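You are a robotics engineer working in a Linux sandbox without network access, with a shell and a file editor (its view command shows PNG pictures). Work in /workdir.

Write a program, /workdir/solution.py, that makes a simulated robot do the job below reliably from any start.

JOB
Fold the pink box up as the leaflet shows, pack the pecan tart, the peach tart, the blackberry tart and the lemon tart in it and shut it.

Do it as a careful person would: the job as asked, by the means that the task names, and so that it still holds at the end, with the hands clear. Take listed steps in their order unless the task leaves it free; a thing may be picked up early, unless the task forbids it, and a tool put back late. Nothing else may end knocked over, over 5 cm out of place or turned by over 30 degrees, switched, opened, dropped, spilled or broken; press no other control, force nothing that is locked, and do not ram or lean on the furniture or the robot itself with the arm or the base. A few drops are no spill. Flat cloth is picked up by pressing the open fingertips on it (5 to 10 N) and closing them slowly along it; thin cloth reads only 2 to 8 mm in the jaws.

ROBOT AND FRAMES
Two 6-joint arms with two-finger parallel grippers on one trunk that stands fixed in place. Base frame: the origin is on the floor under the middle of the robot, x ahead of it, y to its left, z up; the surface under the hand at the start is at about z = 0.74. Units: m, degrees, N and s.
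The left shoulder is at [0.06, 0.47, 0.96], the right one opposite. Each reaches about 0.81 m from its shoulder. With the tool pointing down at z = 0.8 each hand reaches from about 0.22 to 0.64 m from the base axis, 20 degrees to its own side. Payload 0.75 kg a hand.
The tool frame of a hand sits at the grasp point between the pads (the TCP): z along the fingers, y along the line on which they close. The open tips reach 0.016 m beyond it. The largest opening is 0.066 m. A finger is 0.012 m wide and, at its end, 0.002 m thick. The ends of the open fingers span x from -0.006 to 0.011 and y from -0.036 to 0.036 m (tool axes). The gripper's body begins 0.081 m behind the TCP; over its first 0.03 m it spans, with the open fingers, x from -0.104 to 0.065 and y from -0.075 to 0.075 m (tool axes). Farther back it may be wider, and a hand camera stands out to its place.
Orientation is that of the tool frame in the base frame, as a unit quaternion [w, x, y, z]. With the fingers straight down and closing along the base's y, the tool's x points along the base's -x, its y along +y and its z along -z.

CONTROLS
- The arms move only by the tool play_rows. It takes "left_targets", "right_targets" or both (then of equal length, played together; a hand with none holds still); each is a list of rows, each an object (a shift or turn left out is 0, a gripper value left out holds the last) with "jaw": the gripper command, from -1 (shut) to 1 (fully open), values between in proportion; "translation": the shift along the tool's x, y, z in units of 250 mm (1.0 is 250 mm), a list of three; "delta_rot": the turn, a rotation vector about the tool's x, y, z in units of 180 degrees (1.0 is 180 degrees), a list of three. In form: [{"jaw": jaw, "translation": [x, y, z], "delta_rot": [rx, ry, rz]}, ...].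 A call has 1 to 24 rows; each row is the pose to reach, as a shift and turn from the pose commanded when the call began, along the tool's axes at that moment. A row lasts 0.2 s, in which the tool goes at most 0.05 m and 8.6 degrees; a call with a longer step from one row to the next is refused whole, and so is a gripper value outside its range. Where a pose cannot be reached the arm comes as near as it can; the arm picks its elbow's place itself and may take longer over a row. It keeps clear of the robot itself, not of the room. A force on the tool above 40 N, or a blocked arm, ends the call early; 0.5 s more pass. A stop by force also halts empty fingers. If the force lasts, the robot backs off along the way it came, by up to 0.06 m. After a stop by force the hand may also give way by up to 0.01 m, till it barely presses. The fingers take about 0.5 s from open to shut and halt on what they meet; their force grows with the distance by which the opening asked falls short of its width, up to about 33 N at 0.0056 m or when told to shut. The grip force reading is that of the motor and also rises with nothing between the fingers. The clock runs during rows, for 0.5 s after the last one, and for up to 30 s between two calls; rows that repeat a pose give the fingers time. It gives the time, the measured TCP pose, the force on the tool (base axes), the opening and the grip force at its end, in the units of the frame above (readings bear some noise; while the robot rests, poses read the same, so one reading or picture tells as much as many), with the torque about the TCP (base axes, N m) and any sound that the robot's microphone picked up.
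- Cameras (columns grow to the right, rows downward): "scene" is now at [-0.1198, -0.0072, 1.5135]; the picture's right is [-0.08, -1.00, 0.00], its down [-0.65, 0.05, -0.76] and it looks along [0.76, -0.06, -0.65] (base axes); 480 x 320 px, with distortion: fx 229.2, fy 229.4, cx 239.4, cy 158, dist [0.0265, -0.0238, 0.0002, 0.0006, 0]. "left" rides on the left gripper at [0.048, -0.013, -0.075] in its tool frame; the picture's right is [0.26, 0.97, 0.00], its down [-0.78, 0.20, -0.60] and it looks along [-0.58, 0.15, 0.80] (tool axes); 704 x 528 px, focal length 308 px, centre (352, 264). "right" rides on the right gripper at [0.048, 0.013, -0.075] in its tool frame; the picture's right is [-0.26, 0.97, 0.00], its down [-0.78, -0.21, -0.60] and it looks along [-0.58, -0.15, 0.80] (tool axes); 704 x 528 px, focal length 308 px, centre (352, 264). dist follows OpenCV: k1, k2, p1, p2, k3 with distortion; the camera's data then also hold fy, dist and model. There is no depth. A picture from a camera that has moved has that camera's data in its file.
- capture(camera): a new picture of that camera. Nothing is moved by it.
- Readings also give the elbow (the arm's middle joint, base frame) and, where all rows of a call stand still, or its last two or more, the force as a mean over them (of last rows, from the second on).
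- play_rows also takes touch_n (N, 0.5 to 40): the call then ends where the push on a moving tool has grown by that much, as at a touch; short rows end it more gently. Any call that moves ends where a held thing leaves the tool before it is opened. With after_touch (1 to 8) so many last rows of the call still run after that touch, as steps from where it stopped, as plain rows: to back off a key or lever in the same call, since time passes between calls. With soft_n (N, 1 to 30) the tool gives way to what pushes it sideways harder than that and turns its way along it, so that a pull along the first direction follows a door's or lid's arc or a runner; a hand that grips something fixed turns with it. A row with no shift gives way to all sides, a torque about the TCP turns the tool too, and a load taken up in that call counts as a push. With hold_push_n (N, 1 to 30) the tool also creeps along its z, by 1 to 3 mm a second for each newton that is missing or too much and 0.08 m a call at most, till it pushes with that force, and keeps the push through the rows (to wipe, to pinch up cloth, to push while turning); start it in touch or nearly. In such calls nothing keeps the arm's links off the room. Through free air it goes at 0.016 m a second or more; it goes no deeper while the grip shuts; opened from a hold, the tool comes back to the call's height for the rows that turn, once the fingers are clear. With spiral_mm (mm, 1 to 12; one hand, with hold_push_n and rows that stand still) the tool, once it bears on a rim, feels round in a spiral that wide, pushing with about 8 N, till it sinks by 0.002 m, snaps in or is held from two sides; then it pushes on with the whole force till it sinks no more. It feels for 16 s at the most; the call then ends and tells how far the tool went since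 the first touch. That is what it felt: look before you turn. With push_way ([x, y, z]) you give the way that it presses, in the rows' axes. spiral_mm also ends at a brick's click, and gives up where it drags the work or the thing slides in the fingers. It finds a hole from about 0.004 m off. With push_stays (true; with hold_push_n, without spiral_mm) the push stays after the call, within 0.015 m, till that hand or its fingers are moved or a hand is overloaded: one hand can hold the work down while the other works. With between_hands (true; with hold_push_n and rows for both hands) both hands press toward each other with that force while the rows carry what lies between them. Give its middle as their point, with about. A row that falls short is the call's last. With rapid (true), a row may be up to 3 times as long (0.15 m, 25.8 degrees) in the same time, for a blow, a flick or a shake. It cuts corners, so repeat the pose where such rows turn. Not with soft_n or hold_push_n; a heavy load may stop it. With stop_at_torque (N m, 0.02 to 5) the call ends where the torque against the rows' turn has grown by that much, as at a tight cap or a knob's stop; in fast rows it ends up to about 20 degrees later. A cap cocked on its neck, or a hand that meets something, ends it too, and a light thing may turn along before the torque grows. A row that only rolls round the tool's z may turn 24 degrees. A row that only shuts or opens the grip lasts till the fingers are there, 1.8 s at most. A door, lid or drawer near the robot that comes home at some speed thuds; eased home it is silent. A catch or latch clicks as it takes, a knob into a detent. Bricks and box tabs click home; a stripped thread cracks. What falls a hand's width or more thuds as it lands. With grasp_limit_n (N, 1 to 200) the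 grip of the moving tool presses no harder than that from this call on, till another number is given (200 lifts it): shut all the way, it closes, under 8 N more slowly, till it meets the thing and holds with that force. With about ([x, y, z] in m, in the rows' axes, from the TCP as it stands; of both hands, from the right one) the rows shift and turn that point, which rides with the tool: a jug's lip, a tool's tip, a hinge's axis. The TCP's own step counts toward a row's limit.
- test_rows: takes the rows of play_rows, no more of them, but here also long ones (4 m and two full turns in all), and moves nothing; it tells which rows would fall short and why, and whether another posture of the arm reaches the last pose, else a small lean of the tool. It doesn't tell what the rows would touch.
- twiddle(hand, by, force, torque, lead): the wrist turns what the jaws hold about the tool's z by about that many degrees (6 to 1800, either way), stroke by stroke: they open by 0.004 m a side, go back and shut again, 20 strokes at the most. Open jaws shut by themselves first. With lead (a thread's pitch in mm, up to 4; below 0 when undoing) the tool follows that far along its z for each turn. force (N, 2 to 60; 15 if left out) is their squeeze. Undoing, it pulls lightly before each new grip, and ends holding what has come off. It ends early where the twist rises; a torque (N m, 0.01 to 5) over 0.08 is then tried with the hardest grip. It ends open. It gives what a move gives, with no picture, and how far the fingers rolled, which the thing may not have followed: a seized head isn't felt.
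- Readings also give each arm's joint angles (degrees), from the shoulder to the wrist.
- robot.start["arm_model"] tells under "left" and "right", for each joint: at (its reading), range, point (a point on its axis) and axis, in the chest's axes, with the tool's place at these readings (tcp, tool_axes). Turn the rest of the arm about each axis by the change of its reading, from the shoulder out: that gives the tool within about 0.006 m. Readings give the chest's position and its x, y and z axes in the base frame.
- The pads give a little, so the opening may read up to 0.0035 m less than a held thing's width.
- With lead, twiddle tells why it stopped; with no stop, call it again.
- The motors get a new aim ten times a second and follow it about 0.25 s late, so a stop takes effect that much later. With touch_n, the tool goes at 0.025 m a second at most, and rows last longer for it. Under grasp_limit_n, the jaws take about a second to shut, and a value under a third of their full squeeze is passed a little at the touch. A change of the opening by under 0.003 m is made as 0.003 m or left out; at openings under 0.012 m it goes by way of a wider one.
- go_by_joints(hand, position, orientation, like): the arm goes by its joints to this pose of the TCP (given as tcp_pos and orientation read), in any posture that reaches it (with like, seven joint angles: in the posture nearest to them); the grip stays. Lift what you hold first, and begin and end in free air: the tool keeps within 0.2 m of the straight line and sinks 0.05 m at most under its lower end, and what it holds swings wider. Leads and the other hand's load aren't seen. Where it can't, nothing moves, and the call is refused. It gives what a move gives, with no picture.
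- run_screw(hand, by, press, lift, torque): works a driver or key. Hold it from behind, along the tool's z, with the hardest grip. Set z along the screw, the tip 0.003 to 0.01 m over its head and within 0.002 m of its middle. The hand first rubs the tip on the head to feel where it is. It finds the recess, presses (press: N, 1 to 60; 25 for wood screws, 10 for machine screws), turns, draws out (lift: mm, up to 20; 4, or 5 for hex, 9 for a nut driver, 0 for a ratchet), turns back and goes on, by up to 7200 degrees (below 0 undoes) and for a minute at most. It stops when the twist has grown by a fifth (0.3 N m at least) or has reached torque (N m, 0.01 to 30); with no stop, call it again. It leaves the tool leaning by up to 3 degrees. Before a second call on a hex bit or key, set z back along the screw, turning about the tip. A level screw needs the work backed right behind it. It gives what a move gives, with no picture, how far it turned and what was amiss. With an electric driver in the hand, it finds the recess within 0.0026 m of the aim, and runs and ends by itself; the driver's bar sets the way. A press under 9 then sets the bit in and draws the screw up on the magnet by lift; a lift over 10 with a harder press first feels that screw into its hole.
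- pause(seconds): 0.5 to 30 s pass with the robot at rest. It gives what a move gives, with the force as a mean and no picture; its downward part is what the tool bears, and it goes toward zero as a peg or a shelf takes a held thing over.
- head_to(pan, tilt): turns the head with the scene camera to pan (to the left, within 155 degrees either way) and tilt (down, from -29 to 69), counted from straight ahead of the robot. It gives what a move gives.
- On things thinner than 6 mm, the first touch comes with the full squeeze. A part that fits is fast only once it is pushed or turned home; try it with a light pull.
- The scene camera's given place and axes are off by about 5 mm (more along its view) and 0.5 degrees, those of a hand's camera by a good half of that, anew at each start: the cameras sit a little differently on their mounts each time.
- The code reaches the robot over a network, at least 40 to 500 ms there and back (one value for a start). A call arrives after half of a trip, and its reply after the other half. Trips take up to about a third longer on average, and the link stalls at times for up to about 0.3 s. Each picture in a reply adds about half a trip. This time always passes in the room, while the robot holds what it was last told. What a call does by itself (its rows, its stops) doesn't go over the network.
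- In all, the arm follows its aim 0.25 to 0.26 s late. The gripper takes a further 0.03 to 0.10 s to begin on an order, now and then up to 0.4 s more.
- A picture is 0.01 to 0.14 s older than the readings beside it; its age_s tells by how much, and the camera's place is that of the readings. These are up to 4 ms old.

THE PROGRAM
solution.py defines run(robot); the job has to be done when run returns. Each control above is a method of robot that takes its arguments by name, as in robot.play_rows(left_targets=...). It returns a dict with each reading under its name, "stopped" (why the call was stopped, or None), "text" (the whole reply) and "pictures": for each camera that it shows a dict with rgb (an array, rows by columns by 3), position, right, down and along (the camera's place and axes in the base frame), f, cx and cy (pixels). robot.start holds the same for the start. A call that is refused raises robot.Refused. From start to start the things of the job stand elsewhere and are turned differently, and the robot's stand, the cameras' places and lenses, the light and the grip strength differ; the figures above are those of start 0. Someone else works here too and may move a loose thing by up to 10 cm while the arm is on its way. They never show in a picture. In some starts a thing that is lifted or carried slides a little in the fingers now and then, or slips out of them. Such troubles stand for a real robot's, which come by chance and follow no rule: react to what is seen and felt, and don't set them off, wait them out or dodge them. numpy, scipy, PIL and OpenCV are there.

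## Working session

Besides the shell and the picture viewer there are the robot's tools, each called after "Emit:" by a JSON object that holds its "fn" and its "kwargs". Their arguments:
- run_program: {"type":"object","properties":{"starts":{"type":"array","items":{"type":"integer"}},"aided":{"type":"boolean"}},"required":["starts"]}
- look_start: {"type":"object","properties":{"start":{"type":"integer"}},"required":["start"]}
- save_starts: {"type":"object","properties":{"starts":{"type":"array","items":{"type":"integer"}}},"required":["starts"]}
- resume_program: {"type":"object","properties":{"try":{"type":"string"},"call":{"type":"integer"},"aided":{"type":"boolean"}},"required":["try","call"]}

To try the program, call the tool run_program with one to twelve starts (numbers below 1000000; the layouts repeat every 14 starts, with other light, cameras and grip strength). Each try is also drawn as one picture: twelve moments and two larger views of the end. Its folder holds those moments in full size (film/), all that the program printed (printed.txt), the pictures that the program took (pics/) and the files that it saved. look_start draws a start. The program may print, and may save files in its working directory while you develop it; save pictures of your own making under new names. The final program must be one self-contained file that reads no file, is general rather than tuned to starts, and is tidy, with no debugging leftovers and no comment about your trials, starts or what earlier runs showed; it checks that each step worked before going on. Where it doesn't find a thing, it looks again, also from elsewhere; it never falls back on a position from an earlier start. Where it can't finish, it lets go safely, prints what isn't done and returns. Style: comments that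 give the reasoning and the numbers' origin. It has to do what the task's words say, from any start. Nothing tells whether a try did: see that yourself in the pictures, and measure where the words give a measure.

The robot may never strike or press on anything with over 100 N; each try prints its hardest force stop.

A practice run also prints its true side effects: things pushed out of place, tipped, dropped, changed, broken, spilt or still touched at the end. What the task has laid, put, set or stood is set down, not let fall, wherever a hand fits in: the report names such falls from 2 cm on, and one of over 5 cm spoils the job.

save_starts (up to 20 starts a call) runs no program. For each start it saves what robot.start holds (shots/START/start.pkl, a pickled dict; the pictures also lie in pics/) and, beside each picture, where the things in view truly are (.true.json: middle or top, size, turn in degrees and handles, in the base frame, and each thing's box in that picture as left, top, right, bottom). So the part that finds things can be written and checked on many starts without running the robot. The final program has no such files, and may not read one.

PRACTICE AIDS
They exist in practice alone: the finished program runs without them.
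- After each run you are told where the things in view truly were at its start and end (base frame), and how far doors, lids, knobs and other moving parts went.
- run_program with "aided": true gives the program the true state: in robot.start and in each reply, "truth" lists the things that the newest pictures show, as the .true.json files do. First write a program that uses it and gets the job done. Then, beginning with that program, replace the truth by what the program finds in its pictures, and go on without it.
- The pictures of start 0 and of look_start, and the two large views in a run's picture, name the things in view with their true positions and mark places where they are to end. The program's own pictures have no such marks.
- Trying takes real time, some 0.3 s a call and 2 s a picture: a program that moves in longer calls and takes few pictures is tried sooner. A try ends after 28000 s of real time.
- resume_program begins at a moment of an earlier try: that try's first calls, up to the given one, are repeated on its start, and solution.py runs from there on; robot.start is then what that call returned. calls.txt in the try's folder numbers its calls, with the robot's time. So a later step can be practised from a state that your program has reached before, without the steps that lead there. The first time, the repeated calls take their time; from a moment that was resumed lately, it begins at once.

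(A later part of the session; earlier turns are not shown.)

```bash
cd /workdir && ls && wc -l p*.py dev2.py dbgv.py e1.py && cat mk.sh e1.py
```

```text
L.py
__pycache__
cal.pkl
dbg
dbgv.py
dev1.py
dev2.py
dry.py
e1.py
e2.py
e3.py
kin0.py
klib.py
lg.sh
lib0.py
mk.sh
mont.py
off.py
old
p1_core.py
p3_box.py
p4_vis.py
p4b_scene.py
p4c_tarts.py
p5_eyes.py
p6_steps.py
pics
pl.py
rect.py
runs
sc.py
shots
sm.sh
solution.py
start0
t1.py
t10.py
t11.py
t2.py
t3.py
t4.py
t5.py
t6.py
t7.py
t8.py
t9.py
t9b.py
vis0.py
   422 p1_core.py
    95 p3_box.py
   307 p4_vis.py
   114 p4b_scene.py
    61 p4c_tarts.py
   235 p5_eyes.py
   741 p6_steps.py
    18 pl.py
    96 dev2.py
    21 dbgv.py
     2 e1.py
  2112 total
cat p1_core.py p3_box.py p4_vis.py p4b_scene.py p4c_tarts.py p5_eyes.py p6_steps.py dbgv.py dev2.py $1 > solution.py; python3 -m py_compile solution.py
def main(robot):
    j,done=begin(robot); work(j)
```

```bash
cd /workdir && cat p1_core.py
```

```text
import copy
import re
from contextlib import suppress
from itertools import product

import cv2
import numpy as np
from scipy.ndimage import map_coordinates
from scipy.optimize import least_squares
from scipy.spatial.transform import Rotation

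MM = 0.001
TABLE = 0.74
X, Y, Z = np.eye(3)


class Trouble(Exception):
    """A step did not come off; the caller looks again and retries or gives up."""


class Moved(Trouble):
    """The box is not where a step was planned for; it has been measured again."""


class Stopped(Trouble):
    """The robot ended a move early: too much force, or the held thing left the fingers."""


# ---------------------------------------------------------------- geometry

def vec(*values):
    return np.array(values, float)


def unit(v):
    return v / np.linalg.norm(v)


def sin(degrees):
    return np.sin(np.radians(degrees))


def cos(degrees):
    return np.cos(np.radians(degrees))


def rot(rotvec):
    return cv2.Rodrigues(np.array(rotvec, float))[0]


def turn(axis, degrees):
    return rot(axis * np.radians(degrees))


def rotvec(R):
    return Rotation.from_matrix(R).as_rotvec()


def wrap(degrees):
    return (degrees + 180) % 360 - 180


def hand_axes(fingers, closing):
    """Tool orientation from the way the fingers point and the line on which they close."""
    z = unit(fingers)
    y = unit(closing - z * (closing @ z))
    return np.stack([np.cross(y, z), y, z], 1)


# ---------------------------------------------------------------- the arm

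# Link lengths are those of robot.start["arm_model"].
UPPER_ARM = vec(0.06, 0, 0.3)
FOREARM = 0.3
WRIST_TO_TCP = 0.1997
JOINTS = [0, 1, 3, 4, 5, 6]                    # the third of the seven readings is a dummy
Q_LOW = np.radians([-175, -104, 2, -175, -105, -175])
Q_HIGH = np.radians([175, 70, 178, 175, 126, 175])
# The joints are springs with dry friction, measured by coming to postures from both sides:
# each stops short of its command by BAND (rad, more under load) and hangs by SAG per N m of
# the links' weight. STIFFNESS (N m/rad) turns a wanted push into an overshoot of the command.
BAND = np.radians([0.16, 0.2, 0.15, 0.16, 0.19, 0.15])
BAND_PER_LOAD = np.radians([0, 0.082, 0.07, 0, 0, 0])
SAG = np.radians([0, 0.145, 0.135, 0.5, 0.3, 0])
STIFFNESS = vec(66, 280, 280, 20, 60, 20)
OPENING = 0.066
TIP = vec(0.0034, 0, 0.0167)                   # midway between the fingertips, from the TCP
TIP_HALF = 0.005                               # half the width of a fingertip


# The hand's rail, its two cameras and the wrist, from the tip (mm): x range, half width, z range.
BLOCKS = [((-28, 22), 75, (-132, -98)), ((-107, -63), 22, (-172, -112)),
          ((42, 62), 24, (-107, -87)), ((-35, 35), 40, (-240, -150))]
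HAND_BODY = MM * np.array([(x, y, z) for xs, side, zs in BLOCKS for x in xs
                           for y in np.linspace(-side, side, 2 + side // 25) for z in zs])


def finger_points(width, heights=(0, 0.02, 0.045, 0.07)):
    """Corners of the fingers, which widen by 0.3 a side and thicken by 0.36 per unit from the tip."""
    return np.array([(x * (TIP_HALF + 0.3 * h), y * (width / 2 + t), -h)
                     for h in heights for t in (0.07 * h, 0.002 + 0.36 * h) for x in (-1, 1) for y in (-1, 1)])


def hand_room(points, p, R, width=None):
    """How far the points are from the hand's body, and from its fingers if their opening is given."""
    x, y, z = ((points - p) @ R).T / MM
    gaps = [[x0 - x, x - x1, abs(y) - side, z0 - z, z - z1] for (x0, x1), side, (z0, z1) in BLOCKS]
    if width is not None:
        gaps.append([abs(x) - TIP_HALF / MM + 0.3 * z, abs(y) - width / 2 / MM - 2 + 0.36 * z, z, z, -100 - z])
    return MM * np.max(gaps, axis=1).min(initial=1000)


def _about_y(a):
    return np.array([[np.cos(a), 0, np.sin(a)], [0, 1, 0], [-np.sin(a), 0, np.cos(a)]])


def _about_z(a):
    return np.array([[np.cos(a), -np.sin(a), 0], [np.sin(a), np.cos(a), 0], [0, 0, 1]])


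class Arm:
    """Kinematics of one arm and what it was last told. Poses are those of the fingertips."""

    def __init__(self, name):
        self.name = name
        self.sign = -1.0 if name == "left" else 1.0
        self.shoulder = vec(0.06, -0.47 * self.sign, 0.96)
        self.zero = np.zeros(6)                # true joint angles less their readings
        self.trim = np.zeros(6)                # what settling has added to the command
        self.way = np.zeros(6)                 # -1 or 1: the way each joint last went
        self.q = None                          # true joint angles aimed at
        self.sent = None                       # TCP pose last commanded
        self.adrift = True                     # that pose is known to some millimetres only
        self.width = OPENING
        self.push = np.zeros(3)

    def chain(self, q):
        """Tip position, orientation, and each joint's axis and a point on it."""
        waist = _about_z(self.sign * q[0])
        upper = waist @ _about_y(q[1])
        fore = upper @ _about_y(q[2])
        rolled = fore @ _about_z(self.sign * q[3])
        R = rolled @ _about_y(q[4]) @ _about_z(self.sign * q[5])
        elbow = self.shoulder + upper @ UPPER_ARM
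        wrist = elbow + fore[:, 2] * FOREARM
        axes = [self.sign * Z, waist[:, 1], waist[:, 1], self.sign * fore[:, 2], rolled[:, 1],
                self.sign * R[:, 2]]
        points = [self.shoulder, self.shoulder, elbow, wrist, wrist, wrist]
        return wrist + R @ (TIP + WRIST_TO_TCP * Z), R, np.array(axes), np.array(points)

    def fk(self, q):
        return self.chain(q)[:2]

    def place_wrist(self, wrist):
        """The first three joint angles, elbow up; None when out of reach."""
        w = wrist - self.shoulder
        upper = np.linalg.norm(UPPER_ARM)
        c = (w @ w - upper ** 2 - FOREARM ** 2) / (2 * upper * FOREARM)
        if c > 0.9999:
            return None
        bend, crook = np.arccos(c), np.arctan2(UPPER_ARM[0], UPPER_ARM[2])
        pitch = (np.arctan2(np.hypot(w[0], w[1]), w[2]) - crook
                 - np.arctan2(FOREARM * np.sin(bend), upper + FOREARM * np.cos(bend)))
        return vec(self.sign * np.arctan2(w[1], w[0]), pitch, bend + crook)

    def ik(self, p, R):
        """Joint angles with the wrist bent downward; None when out of reach."""
        q = self.place_wrist(p - R @ (TIP + WRIST_TO_TCP * Z))
        if q is None:
            return None
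        M = (_about_z(self.sign * q[0]) @ _about_y(q[1] + q[2])).T @ R
        return np.r_[q, self.sign * np.arctan2(M[1, 2], M[0, 2]), np.arccos(np.clip(M[2, 2], -1, 1)),
                     self.sign * np.arctan2(M[2, 1], -M[2, 0])]

    def pose(self):
        return self.fk(self.q)

    def command(self, q, push):
        """The TCP pose to ask for so that the arm comes to rest at q, pushing with push."""
        self.way = np.clip(self.way + (q - self.q) / np.radians(0.1), -1, 1)
        self.q, self.push = q, push
        p, R, axes, points = self.chain(q)
        links = ((0.8, points[1:3].mean(0), 2), (0.75, points[2:4].mean(0), 3), (0.9, points[3] + 0.09 * R[:, 2], 6))
        load = sum(-9.81 * mass * np.cross(axes, centre - points)[:, 2] * (np.arange(6) < joints)
                   for mass, centre, joints in links)
        effort = np.cross(axes, p - points) @ push
        lead = self.way * (BAND + BAND_PER_LOAD * abs(effort - load)) - SAG * load + effort / STIFFNESS + self.trim
        p, R = self.fk(q - self.zero + lead)
        return p - R @ TIP, R

    def outline(self, q):
        """Points that stand for the hand and the forearm in checks of clearance."""
        p, R, _, points = self.chain(q)
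        return np.vstack([p + HAND_BODY @ R.T, p, p - 0.05 * R[:, 2], np.linspace(points[2], points[3], 5)])


class Way:
    """A waypoint: tip position, orientation, jaw opening and push; None keeps the last value."""

    def __init__(self, p=None, R=None, width=None, push=None):
        self.p, self.R, self.width, self.push = p, R, width, push


class Rig:
    """Moves the arms. All poses are true ones in the base frame."""

    def __init__(self, robot):
        self.robot = robot
        self.reply = robot.start
        self.clicks = 0
        self.left, self.right = self.arms = Arm("left"), Arm("right")
        self.room = lambda points: 1.0          # how far points are from the leaflet
        self.things = lambda: np.zeros((0, 3))  # points of all that stands on the table
        for arm in self.arms:
            self.resync(arm)

    def other(self, arm):
        return self.right if arm is self.left else self.left

    def read_tcp(self, arm):
        w, x, y, z = self.reply[arm.name + "_orientation"]
        return np.array(self.reply[arm.name + "_tcp_pos"]), Rotation.from_quat([x, y, z, w]).as_matrix()

    def read_joints(self, arm):
        """From the pose, which is given more finely than the joint angles are."""
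        p, R = self.read_tcp(arm)
        q = arm.ik(p + R @ TIP, R)
        return np.radians(self.reply[arm.name + "_joint angles"])[JOINTS] if q is None else q

    def where(self, arm):
        return arm.fk(self.read_joints(arm) + arm.zero)

    def gap(self, arm):
        return self.reply[arm.name + "_width"]

    def resync(self, arm, moving=False):
        """After a stop the measured pose is the commanded one.

        A hand that moved then sags by up to 10 mm before it is read, unless something bears it.
        """
        arm.q, arm.way, arm.adrift = self.read_joints(arm) + arm.zero, np.zeros(6), True
        p, R = self.read_tcp(arm)
        borne = arm.command(arm.q, -self.reply[arm.name + "_ft_force"][2] * Z)[0] - p
        sag = arm.command(arm.q, np.zeros(3))[0] - p
        arm.sent = p + moving * sag * np.clip(borne[2] / sag[2], 0, min(1, 0.01 / np.linalg.norm(sag))), R

    def anchor(self, arm):
        """Rows are relative, so fix the commanded pose by an absolute move where the arm stands."""
        p, R = arm.command(arm.q, np.zeros(3))
        x, y, z, w = Rotation.from_matrix(R).as_quat()
        like = np.insert(np.degrees(arm.q - arm.zero), 2, 0)
        self.reply = self.robot.go_by_joints(hand=arm.name, position=list(p), orientation=[w, x, y, z],
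                                             like=list(like))
        arm.sent, arm.adrift = (p, R), False

    # -- planning

    def margin(self, arm, poses, other=None, things=None):
        """The least room that the poses leave, in degrees at the joints and in mm round the hand."""
        worst, last = np.inf, None
        things = self.things() if things is None else things
        for p, R in poses:
            q = arm.ik(p, R)
            if q is None or (last is not None and abs(q - last)[[3, 5]].max() > 2.5):
                return -np.inf
            last = q
            read = q - arm.zero
            points = arm.outline(q)
            # The robot's own plate ends at x = 0.18 and its top is at z = 0.83.
            plate = np.maximum(points[:, 0] - 0.19, points[:, 2] - 0.86)
            room = min(plate.min(), self.room(points), points[:len(HAND_BODY), 2].min() - TABLE,
                       hand_room(things, p, R))
            if other is not None:
                room = min(room, np.linalg.norm(points[:, None] - other[None], axis=2).min() - 0.035)
            # A shoulder degree is worth about three of the others; a wrist under 15 degrees is near singular.
            worst = min(worst, room / MM, np.degrees(min((read - Q_LOW).min(), 3 * (Q_HIGH - read)[1],
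                                                         (Q_HIGH - read).min(), read[4] - 0.2, read[2] - 0.45)))
        return worst

    def choose(self, options, other=None, things=None, enough=12):
        """Of (cost, arm, poses, result) options the cheapest with room enough, else the roomiest."""
        best, best_score = None, -np.inf
        things = self.things() if things is None else things
        for cost, arm, poses, result in sorted(options, key=lambda option: option[0]):
            if enough - cost <= best_score:
                break
            room = self.margin(arm, poses, other, things)
            if room > 0 and min(room, enough) - cost > best_score:
                best, best_score = result, min(room, enough) - cost
        if best is None:
            raise Trouble("no way to reach the work")
        return best

    # -- moving

    def steps(self, arm, ways, step, turn_step):
        """The waypoints cut into rows of (joint angles, opening, push)."""
        p0, R0 = arm.pose()
        width0, push0, rows = arm.width, arm.push, []
        for way in ways:
            p, R, width, push = (old if new is None else new for old, new in
                                 zip((p0, R0, width0, push0), (way.p, way.R, way.width, way.push)))
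            spin = rotvec(R0.T @ R)
            count = 1 + int(max(np.linalg.norm(p - p0) / step, np.degrees(np.linalg.norm(spin)) / turn_step,
                                np.linalg.norm(push - push0) / 6) - 1e-6)
            for f in np.arange(1, count + 1) / count:
                q = arm.ik(p0 + f * (p - p0), R0 @ rot(f * spin))
                if q is None:
                    raise Trouble("a move leads out of reach")
                rows.append((q, width0 + f * (width - width0) if width * width0 else width,
                             push0 + f * (push - push0)))
            p0, R0, width0, push0 = p, R, width, push
        return rows

    @staticmethod
    def split(tracks):
        """Cuts rows that would step farther than a row may (0.05 m, 8.6 degrees)."""
        last = {arm: arm.sent for arm in tracks}
        result = {arm: [] for arm in tracks}
        for row in zip(*tracks.values()):
            moves = [(arm, p - last[arm][0], rotvec(last[arm][1].T @ R), width)
                     for arm, (p, R, width) in zip(tracks, row)]
            count = 1 + int(max(max(np.linalg.norm(shift) / 0.047, np.linalg.norm(spin) / 0.143)
                                for _, shift, spin, _ in moves))
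            for arm, shift, spin, width in moves:
                p0, R0 = last[arm]
                result[arm] += [(p0 + f * shift, R0 @ rot(f * spin), width)
                                for f in np.arange(1, count + 1) / count]
                last[arm] = result[arm][-1][:2]
        return result

    def play(self, plans, carrying=False, **options):
        """Plays rows of (joint angles, opening, push) for one arm or both."""
        count = max(len(rows) for rows in plans.values())
        tracks = {}
        for arm, rows in plans.items():
            tracks[arm] = [(*arm.command(q, push), width)
                           for q, width, push in rows + rows[-1:] * (count - len(rows))]
            arm.width = rows[-1][1]
        while all(tracks.values()):
            tracks, targets = self.split(tracks), {}
            for arm, track in tracks.items():
                p0, R0 = arm.sent
                targets[arm.name + "_targets"] = [
                    {"translation": list(R0.T @ (p - p0) / 0.25), "delta_rot": list(rotvec(R0.T @ R) / np.pi),
                     "jaw": float(2 * width / OPENING - 1)} for p, R, width in track[:24]]
                arm.sent = track[:24][-1][:2]
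            self.reply = self.robot.play_rows(**targets, **options)
            self.clicks += "".join(re.findall(r"heard:.*", self.reply["text"])).count("click")
            done, reason = 24, self.reply["stopped"]
            for arm in tracks:
                # A row that falls short sets the commanded pose back to where the hand got.
                if arm.name + " hand out of reach" in self.reply["text"]:
                    arm.sent, arm.adrift = self.read_tcp(arm), True
            if reason:
                aims = {arm: (arm.q, arm.way, arm.push, arm.sent) for arm in self.arms}
                for arm in self.arms:
                    self.resync(arm, arm in tracks)
                # While folding, the robot takes card that slides off a pad for a load that was lost.
                row = re.search(r"row (\d+).*left the tool", reason)
                if carrying or not row:
                    raise Stopped("the arm was stopped: %s" % reason)
                done, count = max(int(row.group(1)) - 1, 1), len(next(iter(tracks.values())))
                for arm, (arm.q, arm.way, arm.push, sent) in aims.items():
                    tracks.setdefault(arm, [(*sent, arm.width)] * count)
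            tracks = {arm: track[done:] for arm, track in tracks.items()}

    def move(self, arm, *ways, step=0.02, turn_step=5, **options):
        self.play({arm: self.steps(arm, ways, step, turn_step)}, **options)

    def travel(self, arm, p, R, width=None, height=0.075, **options):
        """To a pose in free air: over all things on the table, with no part of the hand under height."""
        goal = arm.ik(p, R)
        if goal is None:
            raise Trouble("a pose is out of reach")
        if arm.adrift:
            self.anchor(arm)
        shares, things = np.linspace(0, 1, 121), self.things()
        wrists = np.linspace(*[arm.chain(q)[3][3] for q in (arm.q, goal)], len(shares))
        hands = np.linspace(arm.q[3:], goal[3:], len(shares))
        needs = []
        for wrist, hand in zip(wrists, hands):
            points = arm.outline(np.r_[arm.place_wrist(wrist), hand])
            over = np.linalg.norm(points[:, None, :2] - things[:, :2], axis=2) < 0.05
            needs.append(max(TABLE + height - points[:, 2].min(),
                             (over * (things[:, 2] + 0.015 - points[:, 2:])).max(initial=0)))
        # Rise ahead of need, and steeply at both ends. A raised wrist is drawn in to stay within reach.
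        lifts = np.minimum((needs - abs(shares[:, None] - shares)).max(1), 3 * np.minimum(shares, 1 - shares))
        path = []
        for wrist, hand, lift in zip(wrists - arm.shoulder, hands, lifts):
            reach = max(np.linalg.norm(wrist), 0.58)
            wrist = wrist + lift * Z
            path.append(np.r_[arm.place_wrist(arm.shoulder + wrist * min(1, reach / np.linalg.norm(wrist))), hand])
        poses = [arm.fk(q) for q in path]
        length = np.r_[0, np.cumsum([max(np.linalg.norm(b[0] - a[0]) / 0.03,
                                         np.linalg.norm(rotvec(a[1].T @ b[1])) / 0.095, 1e-6)
                                     for a, b in zip(poses, poses[1:])])]
        marks = np.linspace(0, length[-1], int(length[-1]) + 2)[1:]
        path = np.array(path)
        width = arm.width if width is None else width
        arm.trim = np.zeros(6)
        self.play({arm: [(vec(*(np.interp(m, length, column) for column in path.T)), width, np.zeros(3))
                         for m in marks]}, **options)
        if arm.adrift or np.linalg.norm(self.where(arm)[0] - p) > 0.012:
            self.anchor(arm)

    def settle(self, arm, **options):
        """Works off what friction has left of the last move."""
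        for _ in range(2):
            if np.linalg.norm(self.where(arm)[0] - arm.pose()[0]) < 0.0015:
                return
            miss = np.clip(arm.q - arm.zero - self.read_joints(arm), -0.01, 0.01)
            off = abs(miss) > np.radians(0.08)
            arm.trim = arm.trim + 0.7 * miss * off
            arm.way = np.where(off, np.sign(miss), arm.way)
            self.move(arm, Way(), Way(), **options)

    def park(self, arm):
        """High over its own side of the table, out of the other arm's and the scene camera's way."""
        p = vec(0.33, -0.44 * arm.sign, 0.98)
        if np.linalg.norm(arm.pose()[0] - p) > 0.01:
            self.travel(arm, p, hand_axes(-Z, Y), OPENING, height=0.12)
```

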